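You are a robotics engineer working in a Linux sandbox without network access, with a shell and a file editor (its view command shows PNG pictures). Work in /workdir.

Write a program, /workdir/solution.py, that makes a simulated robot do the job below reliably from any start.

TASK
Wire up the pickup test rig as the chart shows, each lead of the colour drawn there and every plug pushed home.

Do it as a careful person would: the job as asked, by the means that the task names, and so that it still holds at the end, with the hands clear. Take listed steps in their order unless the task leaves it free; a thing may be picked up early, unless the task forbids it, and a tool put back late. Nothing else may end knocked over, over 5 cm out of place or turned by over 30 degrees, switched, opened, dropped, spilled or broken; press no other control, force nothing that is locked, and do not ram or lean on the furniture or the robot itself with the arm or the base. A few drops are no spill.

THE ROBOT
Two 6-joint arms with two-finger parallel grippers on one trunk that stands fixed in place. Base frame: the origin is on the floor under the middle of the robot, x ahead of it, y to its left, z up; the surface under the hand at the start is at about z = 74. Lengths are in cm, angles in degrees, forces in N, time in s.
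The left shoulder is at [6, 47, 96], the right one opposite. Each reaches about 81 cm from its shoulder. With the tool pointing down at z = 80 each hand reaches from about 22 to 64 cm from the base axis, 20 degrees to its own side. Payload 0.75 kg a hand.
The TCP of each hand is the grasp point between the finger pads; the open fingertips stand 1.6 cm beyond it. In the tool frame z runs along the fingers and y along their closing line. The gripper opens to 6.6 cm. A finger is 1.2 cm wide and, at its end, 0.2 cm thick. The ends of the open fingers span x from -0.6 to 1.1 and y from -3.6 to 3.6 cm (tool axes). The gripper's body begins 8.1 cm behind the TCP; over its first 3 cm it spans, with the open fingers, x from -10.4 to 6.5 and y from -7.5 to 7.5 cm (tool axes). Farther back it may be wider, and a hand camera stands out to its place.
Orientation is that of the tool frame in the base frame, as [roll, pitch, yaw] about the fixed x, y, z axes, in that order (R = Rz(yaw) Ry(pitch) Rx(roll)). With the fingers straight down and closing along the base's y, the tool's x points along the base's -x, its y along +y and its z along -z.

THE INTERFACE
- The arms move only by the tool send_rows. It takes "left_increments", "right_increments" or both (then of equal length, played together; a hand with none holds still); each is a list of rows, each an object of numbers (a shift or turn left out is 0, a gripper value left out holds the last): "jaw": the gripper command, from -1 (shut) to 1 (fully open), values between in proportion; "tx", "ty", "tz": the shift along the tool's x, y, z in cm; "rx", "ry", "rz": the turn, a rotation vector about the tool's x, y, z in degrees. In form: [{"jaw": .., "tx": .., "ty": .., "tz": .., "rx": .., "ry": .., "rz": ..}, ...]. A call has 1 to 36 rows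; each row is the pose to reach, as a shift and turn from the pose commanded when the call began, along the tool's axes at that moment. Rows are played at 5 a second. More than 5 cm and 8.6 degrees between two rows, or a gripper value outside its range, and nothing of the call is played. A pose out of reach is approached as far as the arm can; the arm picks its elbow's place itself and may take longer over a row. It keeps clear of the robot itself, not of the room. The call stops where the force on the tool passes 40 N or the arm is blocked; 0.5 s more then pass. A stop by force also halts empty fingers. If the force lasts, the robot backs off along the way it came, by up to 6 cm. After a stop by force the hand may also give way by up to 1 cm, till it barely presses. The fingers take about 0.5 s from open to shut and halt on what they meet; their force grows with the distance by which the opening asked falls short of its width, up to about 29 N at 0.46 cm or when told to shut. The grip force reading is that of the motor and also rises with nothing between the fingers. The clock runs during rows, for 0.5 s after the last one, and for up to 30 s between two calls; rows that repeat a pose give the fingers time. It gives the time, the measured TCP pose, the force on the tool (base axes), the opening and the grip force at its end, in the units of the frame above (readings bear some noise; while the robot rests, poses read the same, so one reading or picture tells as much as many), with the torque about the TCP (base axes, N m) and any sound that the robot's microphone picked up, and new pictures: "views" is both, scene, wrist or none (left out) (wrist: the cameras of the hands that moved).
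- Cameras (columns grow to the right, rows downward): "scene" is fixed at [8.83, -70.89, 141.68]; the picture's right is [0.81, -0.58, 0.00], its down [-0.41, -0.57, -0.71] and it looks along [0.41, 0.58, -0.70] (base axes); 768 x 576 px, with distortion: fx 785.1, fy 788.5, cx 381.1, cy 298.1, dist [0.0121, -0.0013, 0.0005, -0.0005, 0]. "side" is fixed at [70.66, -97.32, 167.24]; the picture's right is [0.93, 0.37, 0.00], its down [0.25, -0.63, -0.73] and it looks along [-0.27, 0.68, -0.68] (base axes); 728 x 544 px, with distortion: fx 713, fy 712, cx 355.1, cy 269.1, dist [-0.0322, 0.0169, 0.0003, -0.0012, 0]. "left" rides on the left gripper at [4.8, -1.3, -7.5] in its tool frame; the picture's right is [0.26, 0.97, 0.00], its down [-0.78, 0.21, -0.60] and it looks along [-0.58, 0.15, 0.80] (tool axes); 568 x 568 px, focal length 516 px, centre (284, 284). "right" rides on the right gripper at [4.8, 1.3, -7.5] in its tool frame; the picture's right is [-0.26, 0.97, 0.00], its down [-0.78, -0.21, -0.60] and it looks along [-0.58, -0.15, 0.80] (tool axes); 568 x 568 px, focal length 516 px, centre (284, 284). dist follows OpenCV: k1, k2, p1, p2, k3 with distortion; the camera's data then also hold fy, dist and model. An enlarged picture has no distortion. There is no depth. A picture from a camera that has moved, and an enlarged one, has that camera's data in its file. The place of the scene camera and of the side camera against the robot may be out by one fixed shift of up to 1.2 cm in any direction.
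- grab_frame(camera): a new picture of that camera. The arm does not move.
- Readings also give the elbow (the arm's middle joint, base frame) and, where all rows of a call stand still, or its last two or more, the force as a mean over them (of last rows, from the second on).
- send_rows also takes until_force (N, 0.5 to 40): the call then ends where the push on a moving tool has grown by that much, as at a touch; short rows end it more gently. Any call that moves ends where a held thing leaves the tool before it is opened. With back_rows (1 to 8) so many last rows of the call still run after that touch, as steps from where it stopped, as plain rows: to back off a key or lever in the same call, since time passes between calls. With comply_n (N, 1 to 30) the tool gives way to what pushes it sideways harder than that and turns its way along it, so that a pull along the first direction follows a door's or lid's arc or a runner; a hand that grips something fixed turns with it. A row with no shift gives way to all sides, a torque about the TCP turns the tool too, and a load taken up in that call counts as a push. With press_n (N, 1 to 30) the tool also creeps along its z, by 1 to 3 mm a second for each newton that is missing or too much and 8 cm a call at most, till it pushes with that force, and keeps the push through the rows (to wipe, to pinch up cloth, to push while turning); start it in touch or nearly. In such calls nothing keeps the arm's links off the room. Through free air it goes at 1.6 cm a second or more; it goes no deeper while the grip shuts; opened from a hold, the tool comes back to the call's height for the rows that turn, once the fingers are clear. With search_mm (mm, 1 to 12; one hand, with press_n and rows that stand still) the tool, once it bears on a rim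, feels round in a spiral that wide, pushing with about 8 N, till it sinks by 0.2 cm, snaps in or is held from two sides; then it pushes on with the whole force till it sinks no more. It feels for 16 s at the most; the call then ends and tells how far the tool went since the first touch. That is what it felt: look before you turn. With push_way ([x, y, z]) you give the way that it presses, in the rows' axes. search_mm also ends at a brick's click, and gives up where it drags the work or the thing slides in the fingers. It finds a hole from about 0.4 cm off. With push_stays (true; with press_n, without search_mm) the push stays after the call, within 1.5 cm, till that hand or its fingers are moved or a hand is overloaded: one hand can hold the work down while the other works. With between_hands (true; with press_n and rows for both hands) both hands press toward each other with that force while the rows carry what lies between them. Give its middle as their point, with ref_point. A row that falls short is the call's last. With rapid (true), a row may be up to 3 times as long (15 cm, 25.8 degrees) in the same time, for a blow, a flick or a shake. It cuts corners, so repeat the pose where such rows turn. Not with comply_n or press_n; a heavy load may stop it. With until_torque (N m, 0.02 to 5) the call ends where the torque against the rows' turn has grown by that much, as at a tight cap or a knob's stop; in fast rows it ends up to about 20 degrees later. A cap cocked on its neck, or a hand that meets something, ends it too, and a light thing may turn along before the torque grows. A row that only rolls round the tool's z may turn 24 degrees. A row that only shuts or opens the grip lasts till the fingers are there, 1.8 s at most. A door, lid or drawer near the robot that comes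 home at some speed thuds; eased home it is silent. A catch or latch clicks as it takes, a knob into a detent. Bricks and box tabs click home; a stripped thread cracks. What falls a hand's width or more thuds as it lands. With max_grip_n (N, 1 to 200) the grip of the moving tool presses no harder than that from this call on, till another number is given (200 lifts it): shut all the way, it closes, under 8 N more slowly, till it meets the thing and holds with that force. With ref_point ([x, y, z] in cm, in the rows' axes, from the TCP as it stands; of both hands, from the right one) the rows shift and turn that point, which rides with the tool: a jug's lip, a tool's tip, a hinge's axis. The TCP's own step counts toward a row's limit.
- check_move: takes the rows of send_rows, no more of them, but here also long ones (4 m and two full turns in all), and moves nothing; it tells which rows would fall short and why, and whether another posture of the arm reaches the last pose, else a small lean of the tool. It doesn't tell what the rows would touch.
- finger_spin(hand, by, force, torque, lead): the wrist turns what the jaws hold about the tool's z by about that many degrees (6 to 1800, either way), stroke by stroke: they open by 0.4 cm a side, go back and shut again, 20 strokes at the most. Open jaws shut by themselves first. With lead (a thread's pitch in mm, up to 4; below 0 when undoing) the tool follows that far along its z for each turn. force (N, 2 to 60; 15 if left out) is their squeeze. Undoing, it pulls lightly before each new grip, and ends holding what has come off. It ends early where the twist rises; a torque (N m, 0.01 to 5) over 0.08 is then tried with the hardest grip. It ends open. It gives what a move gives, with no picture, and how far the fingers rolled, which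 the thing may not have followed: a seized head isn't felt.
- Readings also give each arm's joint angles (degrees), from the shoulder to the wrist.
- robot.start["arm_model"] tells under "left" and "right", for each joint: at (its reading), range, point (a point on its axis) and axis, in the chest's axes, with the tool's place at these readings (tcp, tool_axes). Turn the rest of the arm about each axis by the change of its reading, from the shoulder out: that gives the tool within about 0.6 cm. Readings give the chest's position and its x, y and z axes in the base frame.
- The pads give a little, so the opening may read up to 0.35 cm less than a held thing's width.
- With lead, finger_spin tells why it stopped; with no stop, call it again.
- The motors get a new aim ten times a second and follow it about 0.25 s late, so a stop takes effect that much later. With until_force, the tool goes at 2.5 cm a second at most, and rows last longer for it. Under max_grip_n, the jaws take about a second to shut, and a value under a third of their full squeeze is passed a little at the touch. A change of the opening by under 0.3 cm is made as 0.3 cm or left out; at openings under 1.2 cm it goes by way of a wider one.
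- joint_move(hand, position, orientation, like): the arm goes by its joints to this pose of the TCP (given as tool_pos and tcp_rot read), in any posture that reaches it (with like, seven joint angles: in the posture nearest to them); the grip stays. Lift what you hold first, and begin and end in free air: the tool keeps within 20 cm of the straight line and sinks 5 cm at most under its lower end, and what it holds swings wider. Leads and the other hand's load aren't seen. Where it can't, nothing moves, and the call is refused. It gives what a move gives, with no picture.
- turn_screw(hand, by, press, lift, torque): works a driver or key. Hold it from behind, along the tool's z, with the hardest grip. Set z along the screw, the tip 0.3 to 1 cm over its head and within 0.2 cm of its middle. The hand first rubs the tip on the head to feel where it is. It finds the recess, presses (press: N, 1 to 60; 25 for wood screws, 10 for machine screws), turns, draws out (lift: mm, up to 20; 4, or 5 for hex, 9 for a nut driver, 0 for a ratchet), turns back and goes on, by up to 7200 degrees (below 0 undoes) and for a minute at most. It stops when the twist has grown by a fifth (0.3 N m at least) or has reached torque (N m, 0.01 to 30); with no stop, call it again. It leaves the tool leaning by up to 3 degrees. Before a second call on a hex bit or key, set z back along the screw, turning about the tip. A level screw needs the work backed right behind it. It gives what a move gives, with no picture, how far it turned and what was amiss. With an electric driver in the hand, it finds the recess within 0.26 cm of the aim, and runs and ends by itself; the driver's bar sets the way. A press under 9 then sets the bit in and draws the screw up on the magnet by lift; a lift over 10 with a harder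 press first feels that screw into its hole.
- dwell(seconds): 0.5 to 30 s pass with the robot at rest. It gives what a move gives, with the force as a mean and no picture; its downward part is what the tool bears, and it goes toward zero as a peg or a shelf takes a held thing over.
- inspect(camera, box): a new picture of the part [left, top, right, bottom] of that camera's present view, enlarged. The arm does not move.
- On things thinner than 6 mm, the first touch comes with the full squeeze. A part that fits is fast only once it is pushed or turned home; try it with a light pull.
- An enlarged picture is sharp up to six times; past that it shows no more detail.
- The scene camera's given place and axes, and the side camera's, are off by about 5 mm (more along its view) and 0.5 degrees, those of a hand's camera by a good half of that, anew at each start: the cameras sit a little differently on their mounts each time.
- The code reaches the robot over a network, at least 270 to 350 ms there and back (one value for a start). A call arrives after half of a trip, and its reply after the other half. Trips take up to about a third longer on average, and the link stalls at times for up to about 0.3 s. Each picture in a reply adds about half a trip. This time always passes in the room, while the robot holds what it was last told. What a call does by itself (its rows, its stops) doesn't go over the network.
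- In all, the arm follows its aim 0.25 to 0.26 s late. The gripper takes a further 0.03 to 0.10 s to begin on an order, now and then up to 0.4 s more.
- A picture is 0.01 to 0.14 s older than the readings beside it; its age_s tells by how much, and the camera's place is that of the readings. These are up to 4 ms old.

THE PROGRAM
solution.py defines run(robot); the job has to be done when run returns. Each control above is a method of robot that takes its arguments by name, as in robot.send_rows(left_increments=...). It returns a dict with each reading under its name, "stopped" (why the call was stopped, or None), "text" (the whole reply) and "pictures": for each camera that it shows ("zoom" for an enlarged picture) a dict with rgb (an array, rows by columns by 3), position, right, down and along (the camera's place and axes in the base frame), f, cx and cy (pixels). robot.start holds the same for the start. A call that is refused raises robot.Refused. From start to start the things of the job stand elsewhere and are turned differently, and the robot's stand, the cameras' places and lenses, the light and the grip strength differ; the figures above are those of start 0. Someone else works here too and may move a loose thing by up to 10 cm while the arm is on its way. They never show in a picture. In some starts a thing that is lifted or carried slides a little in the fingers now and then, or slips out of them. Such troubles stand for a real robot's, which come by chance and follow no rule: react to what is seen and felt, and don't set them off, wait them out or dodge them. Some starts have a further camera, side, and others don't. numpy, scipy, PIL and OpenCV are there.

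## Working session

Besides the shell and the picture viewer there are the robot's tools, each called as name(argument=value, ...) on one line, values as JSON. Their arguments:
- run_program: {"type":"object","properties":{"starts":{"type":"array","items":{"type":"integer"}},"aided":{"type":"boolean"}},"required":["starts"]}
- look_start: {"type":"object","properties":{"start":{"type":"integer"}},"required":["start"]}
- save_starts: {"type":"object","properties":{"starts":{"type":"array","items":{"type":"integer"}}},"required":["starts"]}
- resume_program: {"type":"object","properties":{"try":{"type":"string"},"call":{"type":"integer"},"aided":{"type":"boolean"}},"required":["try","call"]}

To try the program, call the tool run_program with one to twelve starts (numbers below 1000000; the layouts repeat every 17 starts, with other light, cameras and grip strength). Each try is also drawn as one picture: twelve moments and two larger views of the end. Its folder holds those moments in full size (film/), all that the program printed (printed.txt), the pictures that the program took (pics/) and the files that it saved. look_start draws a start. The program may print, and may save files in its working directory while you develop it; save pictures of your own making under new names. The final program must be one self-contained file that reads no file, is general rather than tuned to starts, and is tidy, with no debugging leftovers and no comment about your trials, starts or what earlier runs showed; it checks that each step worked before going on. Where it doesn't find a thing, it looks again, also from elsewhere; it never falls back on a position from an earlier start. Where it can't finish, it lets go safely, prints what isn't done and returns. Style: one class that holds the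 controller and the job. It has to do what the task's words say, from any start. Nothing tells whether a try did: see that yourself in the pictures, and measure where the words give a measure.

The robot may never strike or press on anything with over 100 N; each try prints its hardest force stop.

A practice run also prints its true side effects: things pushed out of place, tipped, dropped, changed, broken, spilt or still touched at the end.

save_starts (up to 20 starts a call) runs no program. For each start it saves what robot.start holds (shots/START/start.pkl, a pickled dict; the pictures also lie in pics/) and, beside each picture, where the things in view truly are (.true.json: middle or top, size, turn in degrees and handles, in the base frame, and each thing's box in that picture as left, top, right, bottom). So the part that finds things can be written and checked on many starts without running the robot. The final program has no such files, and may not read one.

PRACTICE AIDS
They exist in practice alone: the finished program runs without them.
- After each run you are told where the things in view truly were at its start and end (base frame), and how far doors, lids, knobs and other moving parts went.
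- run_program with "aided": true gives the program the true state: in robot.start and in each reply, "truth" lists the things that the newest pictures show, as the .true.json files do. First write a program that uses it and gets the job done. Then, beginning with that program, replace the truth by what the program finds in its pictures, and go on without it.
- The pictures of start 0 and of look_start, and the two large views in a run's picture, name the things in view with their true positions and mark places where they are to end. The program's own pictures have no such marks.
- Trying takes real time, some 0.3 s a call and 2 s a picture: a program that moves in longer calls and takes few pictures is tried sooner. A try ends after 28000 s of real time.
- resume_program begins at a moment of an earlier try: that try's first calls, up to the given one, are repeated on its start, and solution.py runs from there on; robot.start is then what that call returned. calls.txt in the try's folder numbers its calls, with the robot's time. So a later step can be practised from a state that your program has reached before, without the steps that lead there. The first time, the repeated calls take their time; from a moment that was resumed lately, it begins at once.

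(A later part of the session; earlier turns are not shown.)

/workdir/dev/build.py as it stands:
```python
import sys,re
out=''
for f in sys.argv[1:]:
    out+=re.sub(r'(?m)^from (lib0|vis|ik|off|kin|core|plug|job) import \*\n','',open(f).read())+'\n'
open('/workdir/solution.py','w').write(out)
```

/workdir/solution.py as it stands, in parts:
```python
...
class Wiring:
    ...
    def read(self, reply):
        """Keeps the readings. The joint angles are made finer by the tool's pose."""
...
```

```bash
cd /workdir/src; sed -n 481,949p c_class.py
```

```text
    def carrying(self, hand):
        """The orientation in which a hand carries its end of the lead."""
        arm = self.arms[hand]
        return lean(FACING[hand], min(tilt_of(arm.plug.axis), 95) if arm.grasp == 'plug' else CORD_TILT)

    def aloft(self, hand):
        """Where a hand holds its plug so that the other one hangs free above the rig."""
        return np.array([self.rig[0] - 7, 5 * SIDE[hand], 121 if self.arms[hand].grasp == 'plug' else 113])

    def dangle(self, hand):
        """A hand lifts the lead by one end till it hangs free. Gives the plug that the other hand sees at the lower
        end."""
        arm, top = self.arms[hand], self.aloft(hand)
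        p = self.at(hand, arm.plug.middle)
        via = [(*p[:2], max(p[2], 100)), (min(p[0], self.rig[0] + 6), p[1], max(p[2], top[2] - 4))]
        self.lead.carried = True
        self.goto(hand, self.carrying(hand), top, arm.plug.middle, via)
        self.check(hand)
        return self.hanging_plug(OTHER[hand], np.array([top[0] + 4, 3.5 * SIDE[hand], 100]), 6, top[2] - 4)

    def side_for(self, hand, p, point, axis, frame):
        """The azimuth to come from to p, with the orientation that frame gives for it. A plug that hangs aslant is
        to point to one side."""
        azimuths = FACING[hand] + np.arange(-50, 91, 10) * SIDE[hand]
        for azimuth in sorted(azimuths, key=lambda a: max(abs(axis @ heading(a)), .2) + abs(a - FACING[hand]) / 300):
            if all(self.solve(hand, frame(azimuth), p - heading(azimuth) * back, point) is not None for back in (0, 7)):
                return azimuth
        return FACING[hand]

    def hand_cord(self):
        """The worker lifts the lead by one end, and the helper pinches the cord above the other plug, where it runs
        steeply upward."""
        helper, plug = self.lead.helper, self.dangle(self.lead.worker)
        cord = follow_cord(plug.views, self.lead.colour, plug)[2:]
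        p = cord[1 + np.minimum(np.diff(cord[:, 2]), 1).argmax()]
        azimuth = self.side_for(helper, p, PINCH, plug.axis, partial(lean, tilt=CORD_TILT))
        R = lean(azimuth, CORD_TILT)
        say('  pinch', p, 'kink', ramp(slant_of(plug.axis), 15, 45), 'azimuth', azimuth, p - plug.middle)  #dev
        self.goto(helper, R, p - heading(azimuth) * 6, PINCH)
        self.goto(helper, R, p, PINCH, pace=2)
        self.settle(helper, p, PINCH, .3)
        self.shut(helper, 'cord', plug)
        back = -heading(FACING[helper])
        self.goto(helper, self.carrying(helper), p + back * 7 + UP * 8, PINCH, [p + back * 6], hold=2)
        self.check(helper)

    def take(self, plug, azimuth, slant=0):
        """The worker takes a hanging plug, with the hand rolled aside by at least this slant. The body holds well
        only by its flats, so fingers that meet its corners come again from another side."""
        worker, aim = self.lead.worker, plug.middle - plug.axis * .2
        ways = azimuth - np.array([30, 20, 10]) * SIDE[worker]
        first = next((a for a in ways if self.solve(worker, taking(plug.axis, a, slant), aim) is not None), azimuth)
        for way in (first, first + 50 * SIDE[worker]):
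            R = taking(plug.axis, way, slant)
            self.grip(worker, 3.6)
            self.goto(worker, R, aim - heading(way) * 3.5)
            self.goto(worker, R, aim, pace=1.5)
            self.settle(worker, aim, GRASP, .15, 3)
            self.shut(worker, 'plug', plug)
            say('  take', int((way - azimuth) * SIDE[worker]), self.arms[worker].width, self.look(worker).n)  #dev
            if self.arms[worker].width < .8 or 1.03 < self.arms[worker].width < 1.185:
                break
        self.check(worker)

    def take_first(self):
        """The helper lifts the lead by one end, and the worker takes the plug at the other, rolled so that the top
        of its hand passes the cord."""
        worker, helper = self.lead.worker, self.lead.helper
        self.make_way(helper, np.r_[self.rig[0], 0, TOP])
        plug = self.dangle(helper)
        self.take(plug, self.side_for(worker, plug.middle, GRASP, plug.axis, partial(taking, plug.axis, slant=18)), 18)

    def take_second(self, first, second):
        """The worker takes the plug that hangs right below the helper's fingers, and the helper lets go. This is
        done on that side of the first socket from which the way to the second twists the cord least. The helper
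        points a little toward the first socket, which keeps the cord out of the worker's way."""
        worker, helper, arm = self.lead.worker, self.lead.helper, self.arms[self.lead.helper]
        inward = SOCKETS[second][0] < SOCKETS[first][0]
        place = self.socket(first) + (-7 if inward else 8, 0, 13)
        azimuths = FACING[helper] - SIDE[helper] * np.arange(0 if inward else 40, -1, -10)
        for _ in range(2):
            frames = [upright(arm.plug.axis, azimuth) for azimuth in azimuths]
            R = next((R for R in frames if self.solve(helper, R, place, arm.plug.middle) is not None), frames[-1])
            p = self.within_reach(helper, R, place, arm.plug.middle)
            self.goto(helper, R, p, arm.plug.middle)
            self.check(helper)
            plug = self.hanging_plug(worker, p, 3, p[2] + 9)
            if slant_of(plug.axis) < 18:
                break
            tool = self.tool(helper)
            arm.plug = SimpleNamespace(middle=moved(inverse(tool), plug.middle), axis=plug.axis @ tool[:3, :3])
        self.take(plug, FACING[worker])
        self.let_go(helper)

    def let_down(self, giver):
        """One hand lets go of its end of the lead, near where that will hang from the other."""
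        places = {OTHER[giver]: self.aloft(OTHER[giver]) - UP * 3, giver: self.aloft(giver) * LEVEL + UP * 102}
        paths = {}
        with suppress(RuntimeError):
            for hand, p in places.items():
                point = self.arms[hand].plug.middle
                via = [self.at(hand, point) + (0, 4 * SIDE[hand], 5)]
                paths[hand] = self.path(hand, self.carrying(hand), p, point, via)
            self.travel(paths, pace=2.5)
        self.let_go(giver)

    # ------------------------------------------------------------ plugging in

    def approaches(self, hand, name):
        """The azimuths to come from, and how good each is: clear of plugs and the robot, with the wrist bent."""
        socket, scores = self.socket(name), {}
        others = np.reshape([self.socket(other) - socket for other in self.holes if other != name], (-1, 3))
        for azimuth in azimuth_of(socket - SHOULDER[hand]) + np.arange(-60, 61, 5):
            R = lean(azimuth, TILT)
            qs = [self.solve(hand, R, socket + UP * z, near=NEUTRAL, reach=59.6) for z in (BODY, 8)]
            if all(q is not None for q in qs):
                back, aside = -others @ heading(azimuth), abs(others @ heading(azimuth + 90))
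                room = (aside - np.minimum(2.2 + back / 4, 4.4))[abs(back - 7) < 9].min(initial=2)
                free = min(self.clearance(moved(self.tool(hand, qs[0]), HAND)), 1) + min(platform_gap(hand, qs[0]), 2.5)
                bend = min(30, *(abs(q[4]) for q in qs))
                scores[azimuth] = 10 * room + 6 * free + bend / 3 - abs(azimuth - FACING[hand]) / 15
        return scores

    def approach(self, hand, name):
        scores = self.approaches(hand, name)
        if not scores:
            raise RuntimeError(f'the {hand} hand does not reach {name}')
        say('  approach', name, max(scores, key=scores.get), max(scores.values()))  #dev
        return max(scores, key=scores.get)

    def find_tip(self, hand, socket, azimuth):
        """Lowers the plug toward the socket and sees how it sits in the fingers. Gives its tip in the tool frame,
        and the last view."""
        arm, colour = self.arms[hand], self.lead.colour
        for _ in range(3):
            before, R = arm.plug, upright(arm.plug.axis, azimuth)
            tip = before.middle + before.axis * (BODY + PIN[colour])
            views = [self.look(hand, self.goto(hand, R, socket + UP * z, tip, pace=2.5, hold=2, views='wrist'))
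                     for z in (4.8, 3.1, 1.6)]
            self.check(hand)
            plug = held_plug(views[::-1], colour, before)
            say('  in hand', views[-1].n, plug.middle, 'was', before.middle, 'tilt', tilt_of(plug.axis), tilt_of(before.axis), plug.score)  #dev
            if -18 < tilt_of(plug.axis) - TILT < 13:
                arm.plug = SimpleNamespace(middle=plug.middle, axis=unit(plug.axis * [1, 0, 1]))
                if abs(tilt_of(plug.axis) - tilt_of(before.axis)) < 7:
                    return plug.middle + plug.axis * (BODY + PIN[colour]), views[-1]
            self.shift(hand, UP * 9)
        self.lead.askew = True
        raise RuntimeError('the plug has turned in the fingers')

    def stroke(self, hand, p, tip, wrist, touch=True):
        """Goes up and comes down on p with the wrist still. The three big joints slide all the way, so that their
        friction is known and the tip lands where it should. Gives where it got to."""
        arm = self.arms[hand]
        q = self.place(hand, np.r_[arm.q[:3], wrist.q], p, tip)
        above = self.place(hand, q, p + UP * 1.2, tip)
        run_up = above - DOWNWARD * [.9, 2.4, 2.2, 0, 0, 0]
        path = [above + (above - q) * .7, run_up, run_up, *np.linspace(run_up, above, 4)[1:],
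                *np.linspace(above, q, 4)[1:]]
        if touch:
            path += list(np.linspace(q, self.place(hand, q, p - UP * .35, tip) + strain(hand, q, tip, -4 * UP), 5)[1:])
        path = path + np.r_[(sag(hand, q) + arm.bias + DOWNWARD * FRICTION)[:3], wrist.command - wrist.q]
        self.steer(hand, [(arm.command + path[0] + (above - q) * .7) / 2, *path])
        arm.way[:3] = DOWNWARD[:3]
        if not touch:
            arm.bias[:3] += (q - arm.q)[:3].clip(-1, 1)
        return self.at(hand, tip)

    def find_hole(self, hand, socket, tip, azimuth):
        """Sets the tip down beside the hole, sees the way from there, and feels for the hole. Gives it, or None."""
        arm, R = self.arms[hand], upright(self.arms[hand].plug.axis, azimuth)
        along = unit(R @ (tip - arm.mounts[0][:3, 3]) * LEVEL)
        across = np.cross(UP, along)
        self.loc = loc = lambda e: np.array([e @ along, e @ across, e[2]])  #dev
        aim = socket + across * .9 * SIDE[hand]
        self.goto(hand, R, aim + UP * 1.8, tip, pace=2)
        wrist = SimpleNamespace(q=arm.q[3:], command=arm.command[3:])
        for _ in range(2):
            if length(self.stroke(hand, aim + UP, tip, wrist, False) - aim - UP) < .4:
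                break
        for _ in range(3):
            p = self.stroke(hand, aim, tip, wrist)
            if p[2] > aim[2] - .3:
                break
            aim[2] = p[2]
        view = self.look(hand)
        seen_tip = moved(view.tool, tip)
        hole, drift = p + hit(view, hole_pixel(view, socket), seen_tip[2]) - seen_tip, (aim - p) * LEVEL * .7
        say('  ref', view.n, 'stroke err', loc(p - aim), 'hole', loc(hole - socket), 'seen', loc(hit(view, hole_pixel(view, socket), TOP) - socket))  #dev
        if abs(hole[2] - socket[2]) > .8:
            return None
        cells = grid((0, 0, 0), (.8, .5, 0), .04)
        odds = (1 + (cells[:, 0] / .2) ** 2 + (cells[:, 1] / .1) ** 2) ** -2.5
        cells = hole + cells @ [along, across, UP]
        near = np.exp(-.5 * (length(cells[:, None] - cells) / .12) ** 2)
        for k in range(6):
            aim = cells[(near @ odds).argmax()]
            p = self.stroke(hand, aim + drift, tip, wrist)
            say('  try', loc(aim - hole)[:2], 'got', loc(p - hole))  #dev
            if .07 < hole[2] - p[2] < .22:
                self.press(hand, p, tip, self.tool(hand)[:3, :3], -5 * UP)
            self.check(hand)
            if hole[2] - self.at(hand, tip)[2] >= .22:
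                return np.r_[self.at(hand, tip)[:2], hole[2]]
            odds *= 1 - .85 * np.exp(-(length((cells - p) * LEVEL) / .11) ** 4)
            drift = drift + (aim - p) * LEVEL * max(.3, 1 / (k + 2))
        return None

    def press(self, hand, hole, point, R, force):
        """Pushes with this force over the hole, with a slow to and fro that gets the joints past their friction."""
        q = self.solve(hand, R, np.r_[hole[:2], self.at(hand, point)[2]], point, reach=59.98, gap=-2)
        if q is not None and abs(q - self.arms[hand].q).max() < 25:
            rest = q + sag(hand, q) + self.arms[hand].bias + strain(hand, q, point, force)
            swing = (DOWNWARD * FRICTION + strain(hand, q, point, 4 * R[:, 2])) * -np.sign(force[2])
            self.steer(hand, [rest + swing * k for k in (-.5, -1, -1, -.3, .3, .6, .8, 1)])
            say('   press', -force[2], 'tilt', tilt_of(-UP @ R), self.loc(self.at(hand, point) - hole), 'F', self.loc(np.array(self.reading[hand + '_contact_force'])), self.arms[hand].width)  #dev

    def push(self, hand, hole, point, R, pushes, enough=np.inf):
        """Goes through the pushes till the plug snaps in, or the point has gone too deep or off the hole."""
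        for force, rock, aside in pushes:
            self.press(hand, hole, point, R @ turn(ACROSS * rock), R[:, 1] * aside - UP * force)
            if self.snapped:
                return self.press(hand, hole, point, R, -12 * UP)
            off = self.at(hand, point) - hole
            if -off[2] > enough or length(off * LEVEL) > .7:
                return

    def draw_out(self, hand, point, R, height):
        """Pulls, harder and harder, till a point of the tool has risen to this height."""
        start = self.at(hand, point)
        for force in PULLS:
            self.press(hand, start, point, R, UP * force)
            if self.at(hand, point)[2] > height:
                self.ease(hand)
                self.shift(hand, UP * 3)
                return self.check(hand)
        self.ease(hand)
        raise RuntimeError('the plug is stuck')

    def push_by_sleeve(self, hand, hole, R):
        """Takes the plug by its sleeve, so that the fingertips bear on the end of its body, and pushes."""
        height, self.arms[hand].grasp = 2 * BODY + .95, None
        for _ in range(3):
            self.grip(hand, 2)
            self.goto(hand, R, hole + UP * (height + .5), CORNER, pace=1.5)
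            self.settle(hand, hole + UP * height, CORNER, .1)
            width = self.grip(hand, 0)
            say('  sleeve', height, width, self.look(hand).n)  #dev
            if .47 < width < .8:
                with suppress(RuntimeError):
                    self.push(hand, hole, CORNER, R, SLEEVE_PUSHES)
                return self.ease(hand)
            height += .45 if width > .8 else -.35 if width > .3 else -.55

    def begin(self, hand, hole, tip, R, view):
        """Pushes lightly. Tells whether the pin went into the hole, rather than the plug through the fingers."""
        for force, rock in FIRST_PUSHES:
            self.push(hand, hole, tip, R, [(force, rock, 0)])
            shift = 0 if self.snapped else plug_shift(view, self.look(hand), self.arms[hand].plug)
            say('   shift', shift, self.nview)  #dev
            if shift > 8:
                break
            if self.snapped or hole[2] - self.at(hand, tip)[2] > PIN[self.lead.colour] - .8:
                return True
        return False

    def enter(self, hand, name, azimuth):
        """Gets the pin well into the socket's hole. Gives the plug's tip and the tool's orientation. What the hole
        is off along the camera's line of sight is an error of the tip, which the camera can't tell."""
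        socket = self.socket(name)
        for _ in range(3):
            tip, view = self.find_tip(hand, socket, azimuth)
            hole = self.find_hole(hand, socket, tip, azimuth)
            if hole is None:
                say('  NO ENTRY')  #dev
                self.shift(hand, UP * 3)
                continue
            R, sight = self.tool(hand)[:3, :3], unit(tip - view.mount[:3, 3])
            error = sight * ((hole - socket) @ R @ sight)
            self.holes[name], tip = hole - R @ error, tip - error
            if self.begin(hand, self.holes[name], tip, R, view):
                return tip, R
            say('  SHALLOW')  #dev
            self.draw_out(hand, tip, R, self.holes[name][2] + .2)
            del self.holes[name]
        self.lead.askew = True
        raise RuntimeError(f'the plug does not go into {name}')

    def carry(self, socket, azimuth):
        """The worker takes its plug to above the socket, while the helper keeps the rest of the lead out of the way."""
        lead, hand, helper = self.lead, self.lead.worker, self.lead.helper
        helped, R = bool(self.arms[helper].grasp), upright(self.arms[hand].plug.axis, azimuth)
        paths = {hand: self.path(hand, R, socket + UP * 7, via=[socket + UP * (24 if helped else 12)])}
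        if helped:
            R = self.carrying(helper)
            p = self.within_reach(helper, R, socket + heading(-105 * SIDE[hand]) * 9 + UP * 19, PINCH)
            paths[helper] = self.path(helper, R, p, PINCH, [p + UP * 10])
        lead.askew = helped
        self.travel(paths)
        say('  carried', self.at(hand) - socket - UP * 7, [self.reading[h + '_contact_force'] for h in paths])  #dev
        if length(self.at(hand) - socket - UP * 7) > 2:
            raise RuntimeError('the cord is caught')
        lead.askew = False
        if helped:
            self.check(helper)

    def plug_in(self, name):
        """The worker puts its plug into this socket and pushes it home."""
        hand, socket = self.lead.worker, self.socket(name)
        azimuth = self.approach(hand, name)
        self.carry(socket, azimuth)
        self.snapped = False
        tip, R = self.enter(hand, name, azimuth)
        if not self.snapped:
            with suppress(RuntimeError):
                self.push(hand, self.holes[name], tip, R, BODY_PUSHES, PIN[self.lead.colour] + .15)
        fingers_on_box = self.at(hand, CORNER)[2] < self.holes[name][2] + .25
        say('  corner', self.at(hand, CORNER)[2] - self.holes[name][2])  #dev
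        self.ease(hand)
        R, back = lean(azimuth, TILT), -heading(azimuth)
        for anyway in (fingers_on_box, False):
            if anyway or not self.snapped:
                self.push_by_sleeve(hand, self.holes[name], R)
        if not self.snapped:
            raise RuntimeError(f'the plug does not snap into {name}')
        self.home.add(name)
        self.arms[hand].grasp = None
        self.grip(hand, 2.2)
        self.shift(hand, UP * 4 + back * 4, pace=2)
        self.goto(hand, R, socket + UP * 13 + back * 10)
        if not self.arms[self.lead.helper].grasp:
            self.shift(hand, UP * 15 + back * 2)

    def unplug(self, name):
        """The worker draws the plug out of this socket again, and keeps it."""
        hand, hole = self.lead.worker, self.holes[name]
        azimuth, middle = self.approach(hand, name), hole + UP * (BODY if name in self.home else BODY + .5)
        R, back, aim = lean(azimuth, TILT), -heading(azimuth), middle + UP * .15
        self.withdraw(hand)
        self.goto(hand, R, aim + (UP + back) * 3, via=[aim + UP * 26 + back * 3], near=NEUTRAL, turned_at=.6, width=3)
        self.goto(hand, R, aim, pace=1.5)
        self.settle(hand, aim, GRASP, .1)
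        self.home.discard(name)
        self.shut(hand, 'plug', SimpleNamespace(middle=middle, axis=-UP))
        self.lead.carried = True
        if self.arms[hand].width > .8:
            self.draw_out(hand, GRASP, R, aim[2] + PIN[self.lead.colour])
        del self.holes[name]
        self.check(hand)

    # ------------------------------------------------------------ the job

    def next_step(self):
        """Does what has to come next, by what the sockets and the hands hold. A lead whose second plug has got away
        is taken out again by its first one."""
        lead = self.lead
        grasp, helped = self.arms[lead.worker].grasp, self.arms[lead.helper].grasp
        taken = [name for name in lead.sockets if name in self.holes]
        free = [name for name in lead.sockets if name not in taken]
        proud = [name for name in taken if name not in self.home]
        say(' step', lead.colour, taken, proud, grasp, helped, 'call', self.calls, 't', self.reading['time']); self.dump()  #dev
        if proud or (taken and not grasp and not helped):
            self.unplug((proud or taken)[0])
        elif not grasp and taken:
            self.take_second(*taken, *free)
        elif not grasp and helped:
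            self.take_first()
        elif not grasp:
            self.fetch()
        elif helped == 'plug':
            self.let_down(lead.helper)
        elif not taken and not helped:
            self.hand_cord()
        elif not lead.askew:
            self.plug_in(free[0])
        elif helped:
            self.let_down(lead.worker)
        else:
            self.withdraw(lead.worker)

    def regroup(self):
        """After a step went wrong: finds out what the hands still hold, and gets the empty ones out of the way."""
        for hand, arm in self.arms.items():
            with suppress(RuntimeError, self.robot.Refused):
                self.check(hand)
            if not arm.grasp:
                with suppress(RuntimeError, self.robot.Refused):
                    self.withdraw(hand)

    def lay(self, hand):
        """Lays the lead that hangs from this hand out beside the rig, where one has been taken away."""
        x, y, z = self.lanes.get(hand, self.rig[0]), self.rig[1], self.at(hand)[2]
        R, far, near = lean(FACING[hand], 30), y + 36 * SIDE[hand], y + 24 * SIDE[hand]
        low = self.within_reach(hand, R, np.array([x, near, TABLE + 3]))
        self.goto(hand, R, low, via=[(x, far, z), (x, far, TABLE + 22)], turned_at=.5)

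    def put_down(self):
        """Lets go of the lead close above the table, or above the rig if one end of it is in a socket."""
        lead = self.lead
        loose, lead.carried = not any(name in self.holes for name in lead.sockets), False
        with suppress(RuntimeError, self.robot.Refused):
            if loose and all(arm.grasp for arm in self.arms.values()):
                self.let_down(lead.worker)
        for hand, arm in self.arms.items():
            with suppress(RuntimeError, self.robot.Refused):
                if arm.grasp and loose:
                    self.lay(hand)
                elif arm.grasp:
                    self.shift(hand, UP * (TOP + 8 - self.at(hand)[2]))
            with suppress(RuntimeError, self.robot.Refused):
                self.withdraw(hand)

    def wire(self, colour, first, second, side):
        """Puts in one lead. The worker does the plugging; it is the hand on the lead's side if that reaches."""
        worker = side if self.approaches(side, first) and self.approaches(side, second) else OTHER[side]
        self.lead = SimpleNamespace(colour=colour, sockets=(first, second), side=side, worker=worker,
                                    helper=OTHER[worker], carried=False, askew=False, tried=[])
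        self.resumed()  #dev
        say('==', self.lead, 't', self.reading['time'])  #dev
        troubles = []
        while not self.home >= {first, second}:
            try:
                self.next_step()
            except (RuntimeError, self.robot.Refused) as trouble:
                print(f'{colour} lead: {trouble}')
                say('FAIL', trouble, 'call', self.calls, [arm.width for arm in self.arms.values()]); self.shot()  #dev
                troubles.append(str(trouble)[:40])
                self.regroup()
                if len(troubles) == 12:
                    return self.put_down()
                if troubles.count(troubles[-1]) % 3 == 0:
                    self.put_down()
        self.shot()  #dev

    def check_rig(self):
        """Looks for sockets that have lost their plug."""
        sightings = dict.fromkeys(self.holes, 0)
        for view in self.views_of_rig():
            spots = empty_sockets(view, self.rig)
            places = hit(view, spots[spots[:, 2] > 2.5, :2], TOP)
            for name in sightings:
                sightings[name] += (length(places - self.socket(name)) < .5).any()
        say('check', sum(sightings.values()), [name for name in sightings if sightings[name]])  #dev
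        self.holes = {name: hole for name, hole in self.holes.items() if sightings[name] < 2}
        self.home &= set(self.holes)

    def work(self):
        try:
            self.prepare()
            for _ in range(2):
                for colour, first, second, side in CHART:
                    if not self.home >= {first, second}:
                        self.wire(colour, first, second, side)
                self.check_rig()
                if self.home == set(SOCKETS):
                    break
        except (RuntimeError, self.robot.Refused) as trouble:
            print(f'stopped: {trouble}')
        for hand in SIDE:
            with suppress(RuntimeError, self.robot.Refused):
                self.withdraw(hand)
        for name in SOCKETS:
            if name not in self.home:
                print(f'not done: {name} has no plug pushed home')


def run(robot):
    Wiring(robot).work()
```

```bash
cd /workdir/src; cat d_dev.py x_yel.py x_full.py x_sab.py build.py; cat ../summ.py
```

```text
# ---- development only
import pickle, os, re, time, copy
np.set_printoptions(precision=2, suppress=True, linewidth=200)
def say(*a):
    t=re.sub(r'np\.(?:float|int)\d+\(([^)]*)\)',r'\1',' '.join(map(str,a))); t=re.sub(r'array\((\[[^]]*\])\)',r'\1',t); t=re.sub(r'(\.\d\d)\d+',r'\1',t); t=re.sub(r'(?<=\S) +',' ',t).replace('[ ','[').replace(' ,',',')
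    with open('say.txt','a') as f: print(t,file=f)
class Dev(Wiring):
    STATE=('arms','rig','holes','home','lead','lanes')
    SHOTS=True
    def __init__(s,robot):
        s.log=[('start',{},s.strip(robot.start))]; s.calls=0; s.nview=0; s.nshot=0; s.fixed={}; s.old=None; s.truth=robot.start.get('truth')
        s.loc=lambda e:e
        for h in SIDE:
            if h not in robot.start.setdefault('pictures',{}): robot.start['pictures'][h]=robot.grab_frame(camera=h)['pictures'][h]; s.calls+=1
        Wiring.__init__(s,robot)
    def strip(s,o):
        o=dict(o); o['pictures']={c:{k:v for k,v in p.items() if k!='rgb'} for c,p in o.get('pictures',{}).items()}; return o
    def call(s,name,**k):
        try: o=Wiring.call(s,name,**k)
        except s.robot.Refused as e: s.calls+=1; raise
        s.calls+=1; s.log.append((name,k,s.strip(o)))
        if o.get('truth'): s.truth=o['truth']
        if 'time' in o:
            odd=[l[:110] for l in o['text'].split('\n') if 'reach' in l or not l.startswith(('left','right','time','chest','stops so','truth'))]
            if odd and name!='joint_move': say('   TEXT',odd)
        return o
    def keep(s,v,hand):
        s.nview+=1; v.n=s.nview; v.hand=hand; os.makedirs('views',exist_ok=True)
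        pickle.dump(dict(v.__dict__,rgb=None,call=s.calls,truth=s.truth),open(f'views/{v.n:03d}.pkl','wb')); cv2.imwrite(f'views/{v.n:03d}.png',v.rgb[:,:,::-1])
    def dump(s):
        d={k:getattr(s,k) for k in s.STATE}; d['arms']={h:SimpleNamespace(**dict(a.__dict__,sightings=[],mounts=a.mounts[:1]+a.mounts[-30:])) for h,a in s.arms.items()}; d['calls']=s.calls
        os.makedirs('states',exist_ok=True); pickle.dump(d,open(f'states/{s.calls:04d}.pkl','wb'))
    def restore(s,f):
        d=pickle.load(open(f,'rb')); s.calls+=d.pop('calls'); s.__dict__.update(d); s.read(s.robot.start); s.old=s.lead; s.prepare=lambda:None
    def resumed(s):
        if s.old is not None and s.old.sockets==s.lead.sockets: s.lead=s.old; s.old=None
    def save(s): pickle.dump(s.log,open('log.pkl','wb'))
    def shot(s,p=None,half=26,cam='side'):
        if not s.SHOTS: return
        p=np.r_[s.rig,86] if p is None else p
        if cam not in s.fixed:
            try: s.fixed[cam]=make_view(s.call('grab_frame',camera=cam)['pictures'][cam])
            except s.robot.Refused: s.fixed[cam]=None
        if s.fixed[cam] is None: return s.shot(p,half,'scene')
        v=s.fixed[cam]; uv=project(v,p); r=half*v.f[0]/length(p-v.T[:3,3]); H,W=v.rgb.shape[:2]; r=min(r,H/2-1)
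        uv=np.clip(uv,r,[W-r,H-r]); im=s.call('inspect',camera=cam,box=[int(x) for x in (*(uv-r),*(uv+r))])['pictures']['zoom']['rgb']
        s.nshot+=1; os.makedirs('shots',exist_ok=True); cv2.imwrite(f'shots/{s.nshot:03d}.png',cv2.resize(im[:,:,::-1],(640,640),interpolation=cv2.INTER_AREA)); say('  shot',s.nshot)
    MOST=4; fails=0
    def regroup(s):
        s.fails+=1
        if s.fails>s.MOST: raise KeyboardInterrupt
        Wiring.regroup(s)
    def work(s):
        try: Wiring.work(s)
        except KeyboardInterrupt: say('CAPPED')
CHART=CHART[:1]
class X(Dev):
    def check_rig(s): s.home=set(SOCKETS)
    def let_go(s,hand):
        if s.lead and s.arms[hand].grasp: s.shot(s.at(hand)-UP*0,22)
        Dev.let_go(s,hand)
    def hold_for(s,hand,plug):
        global TILT
        if s.mode==1 and hand==s.lead.worker: return np.inf,None
        if s.mode>=2:
            if hand!=s.lead.worker: return np.inf,None
            old,TILT=TILT,(90,130)[s.mode-2]
            try: return Dev.hold_for(s,hand,plug)
            finally: TILT=old
        return Dev.hold_for(s,hand,plug)
def run(robot):
    s=X(robot); n=int(re.search(r'start(\d+)',os.getcwd()).group(1)); s.mode=0
    if n%17 not in (2,): 
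        s.mode=n%3+1
        CHART[:]=[[('blue', 'neck pickup', 'selector neck', 'left'),('black', 'tone in', 'volume out', 'right'),('red', 'battery', 'amp power', 'left')][n//3%3]]
        if s.mode==1: CHART[:]=[('yellow', 'middle pickup', 'selector middle', 'left')]; s.approaches=lambda hand,name:(Dev.approaches(s,hand,name) if s.lead else {} )
        if s.mode==1: s.mode=0
    say('mode',s.mode)
    try: s.work(); say('home',len(s.home),s.reading['time'])
    finally: s.save()
def run(robot):
    s=Dev(robot)
    try: s.work(); say('home',len(s.home),s.reading['time'])
    finally: s.save()
import inspect, random
class Sab(Dev):
    KINDS='ABCDEF'; SHARE=.4
    def wire(s,*a):
        s.armed=s.rng.choice(s.KINDS) if s.rng.random()<s.SHARE else None
        return Dev.wire(s,*a)
    def play(s,commands,width=None,hold=1,**options):
        n=len(next(iter(commands.values()))); victim=None
        if getattr(s,'armed',None) and n>3:
            st=[f.function for f in inspect.stack(0)[1:6]]; L=s.lead; taken=any(x in s.holes for x in L.sockets); k=s.armed
            if k=='A' and st[:3]==['travel','goto','dangle']: victim=next(iter(commands))
            if k in 'BC' and st[:2]==['travel','carry'] and not taken: victim=L.worker if k=='B' else L.helper
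            if k=='D' and st[:3]==['travel','goto','take_second'] and taken and L.helper in commands: victim=L.helper
            if k=='E' and st[:2]==['travel','carry'] and taken: victim=L.worker
            if k=='F' and st[:3]==['travel','shift','pick']: victim=next(iter(commands))
        if victim and s.arms[victim].grasp:
            k=max(1,int(s.rng.uniform(.2,.95)*n)); say('SABOTAGE',s.armed,victim,k,n,'call',s.calls); s.armed=None
            Dev.play(s,{h:p[:k] for h,p in commands.items()},width,0)
            s.grip(victim,3.5); s.grip(victim,3.5); s.grip(victim,0)
            if s.arms[victim].grasp=='plug' or s.rng.random()<.5: raise RuntimeError('let go on purpose')
            commands={h:p[k:] for h,p in commands.items()}
        return Dev.play(s,commands,width,hold,**options)
def run(robot):
    s=Sab(robot); s.rng=random.Random(int(sum(robot.start['left_tool_pos'])*100)+SEED)
    try: s.work(); say('home',len(s.home),s.reading['time'])
    finally: s.save()
SEED=1
import sys,re
src=''.join(open('/workdir/src/'+f).read() for f in ('a_base.py','b_vision.py','c_class.py'))
if sys.argv[1]=='final': src=re.sub(r'(?m)^.*#dev\n','',src)
else: src+=open('/workdir/src/d_dev.py').read()+open('/workdir/src/'+sys.argv[1]).read()
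open(sys.argv[2] if len(sys.argv)>2 else '/workdir/solution.py','w').write(src)
import sys,glob,re
for d in sorted(glob.glob('/workdir/runs/'+sys.argv[1]+('_start*' if '_' not in sys.argv[1] else '')),key=lambda d:int(d.split('start')[1])):
    out=d.split('start')[1]+':'
    for l in open(d+'/say.txt'):
        if l.startswith('=='): out+=' |'+re.search('yellow|blue|green|black|red',l).group(0)[:3]
        elif l.startswith('SABOTAGE'): out+=' SAB'+l.split()[1]
        elif l.startswith('FAIL') and 'on purpose' not in l: out+=' ['+re.sub(r'^the ','',l[5:].split(' call')[0])[:34]+' @'+re.search(r'call (\d+) \[',l).group(1)+']'
        elif 'sleeve' in l: out+=' sl'
        elif 'NO ENTRY' in l or 'SHALLOW' in l: out+=' '+l.strip()
        elif l.startswith('  pinch') and float(re.search(r'kink ([\d.]+)',l).group(1))>0: out+=' k'+re.search(r'kink ([\d.]+)',l).group(1)[:3]
        elif l.startswith(('home','check','CAPPED')): out+=' '+l.strip()
    print(out)
```

```bash
cd /workdir/src; python3 build.py x_yel.py; python3 -c "import ast;ast.parse(open('/workdir/solution.py').read())"
```

```text
(no output)
```

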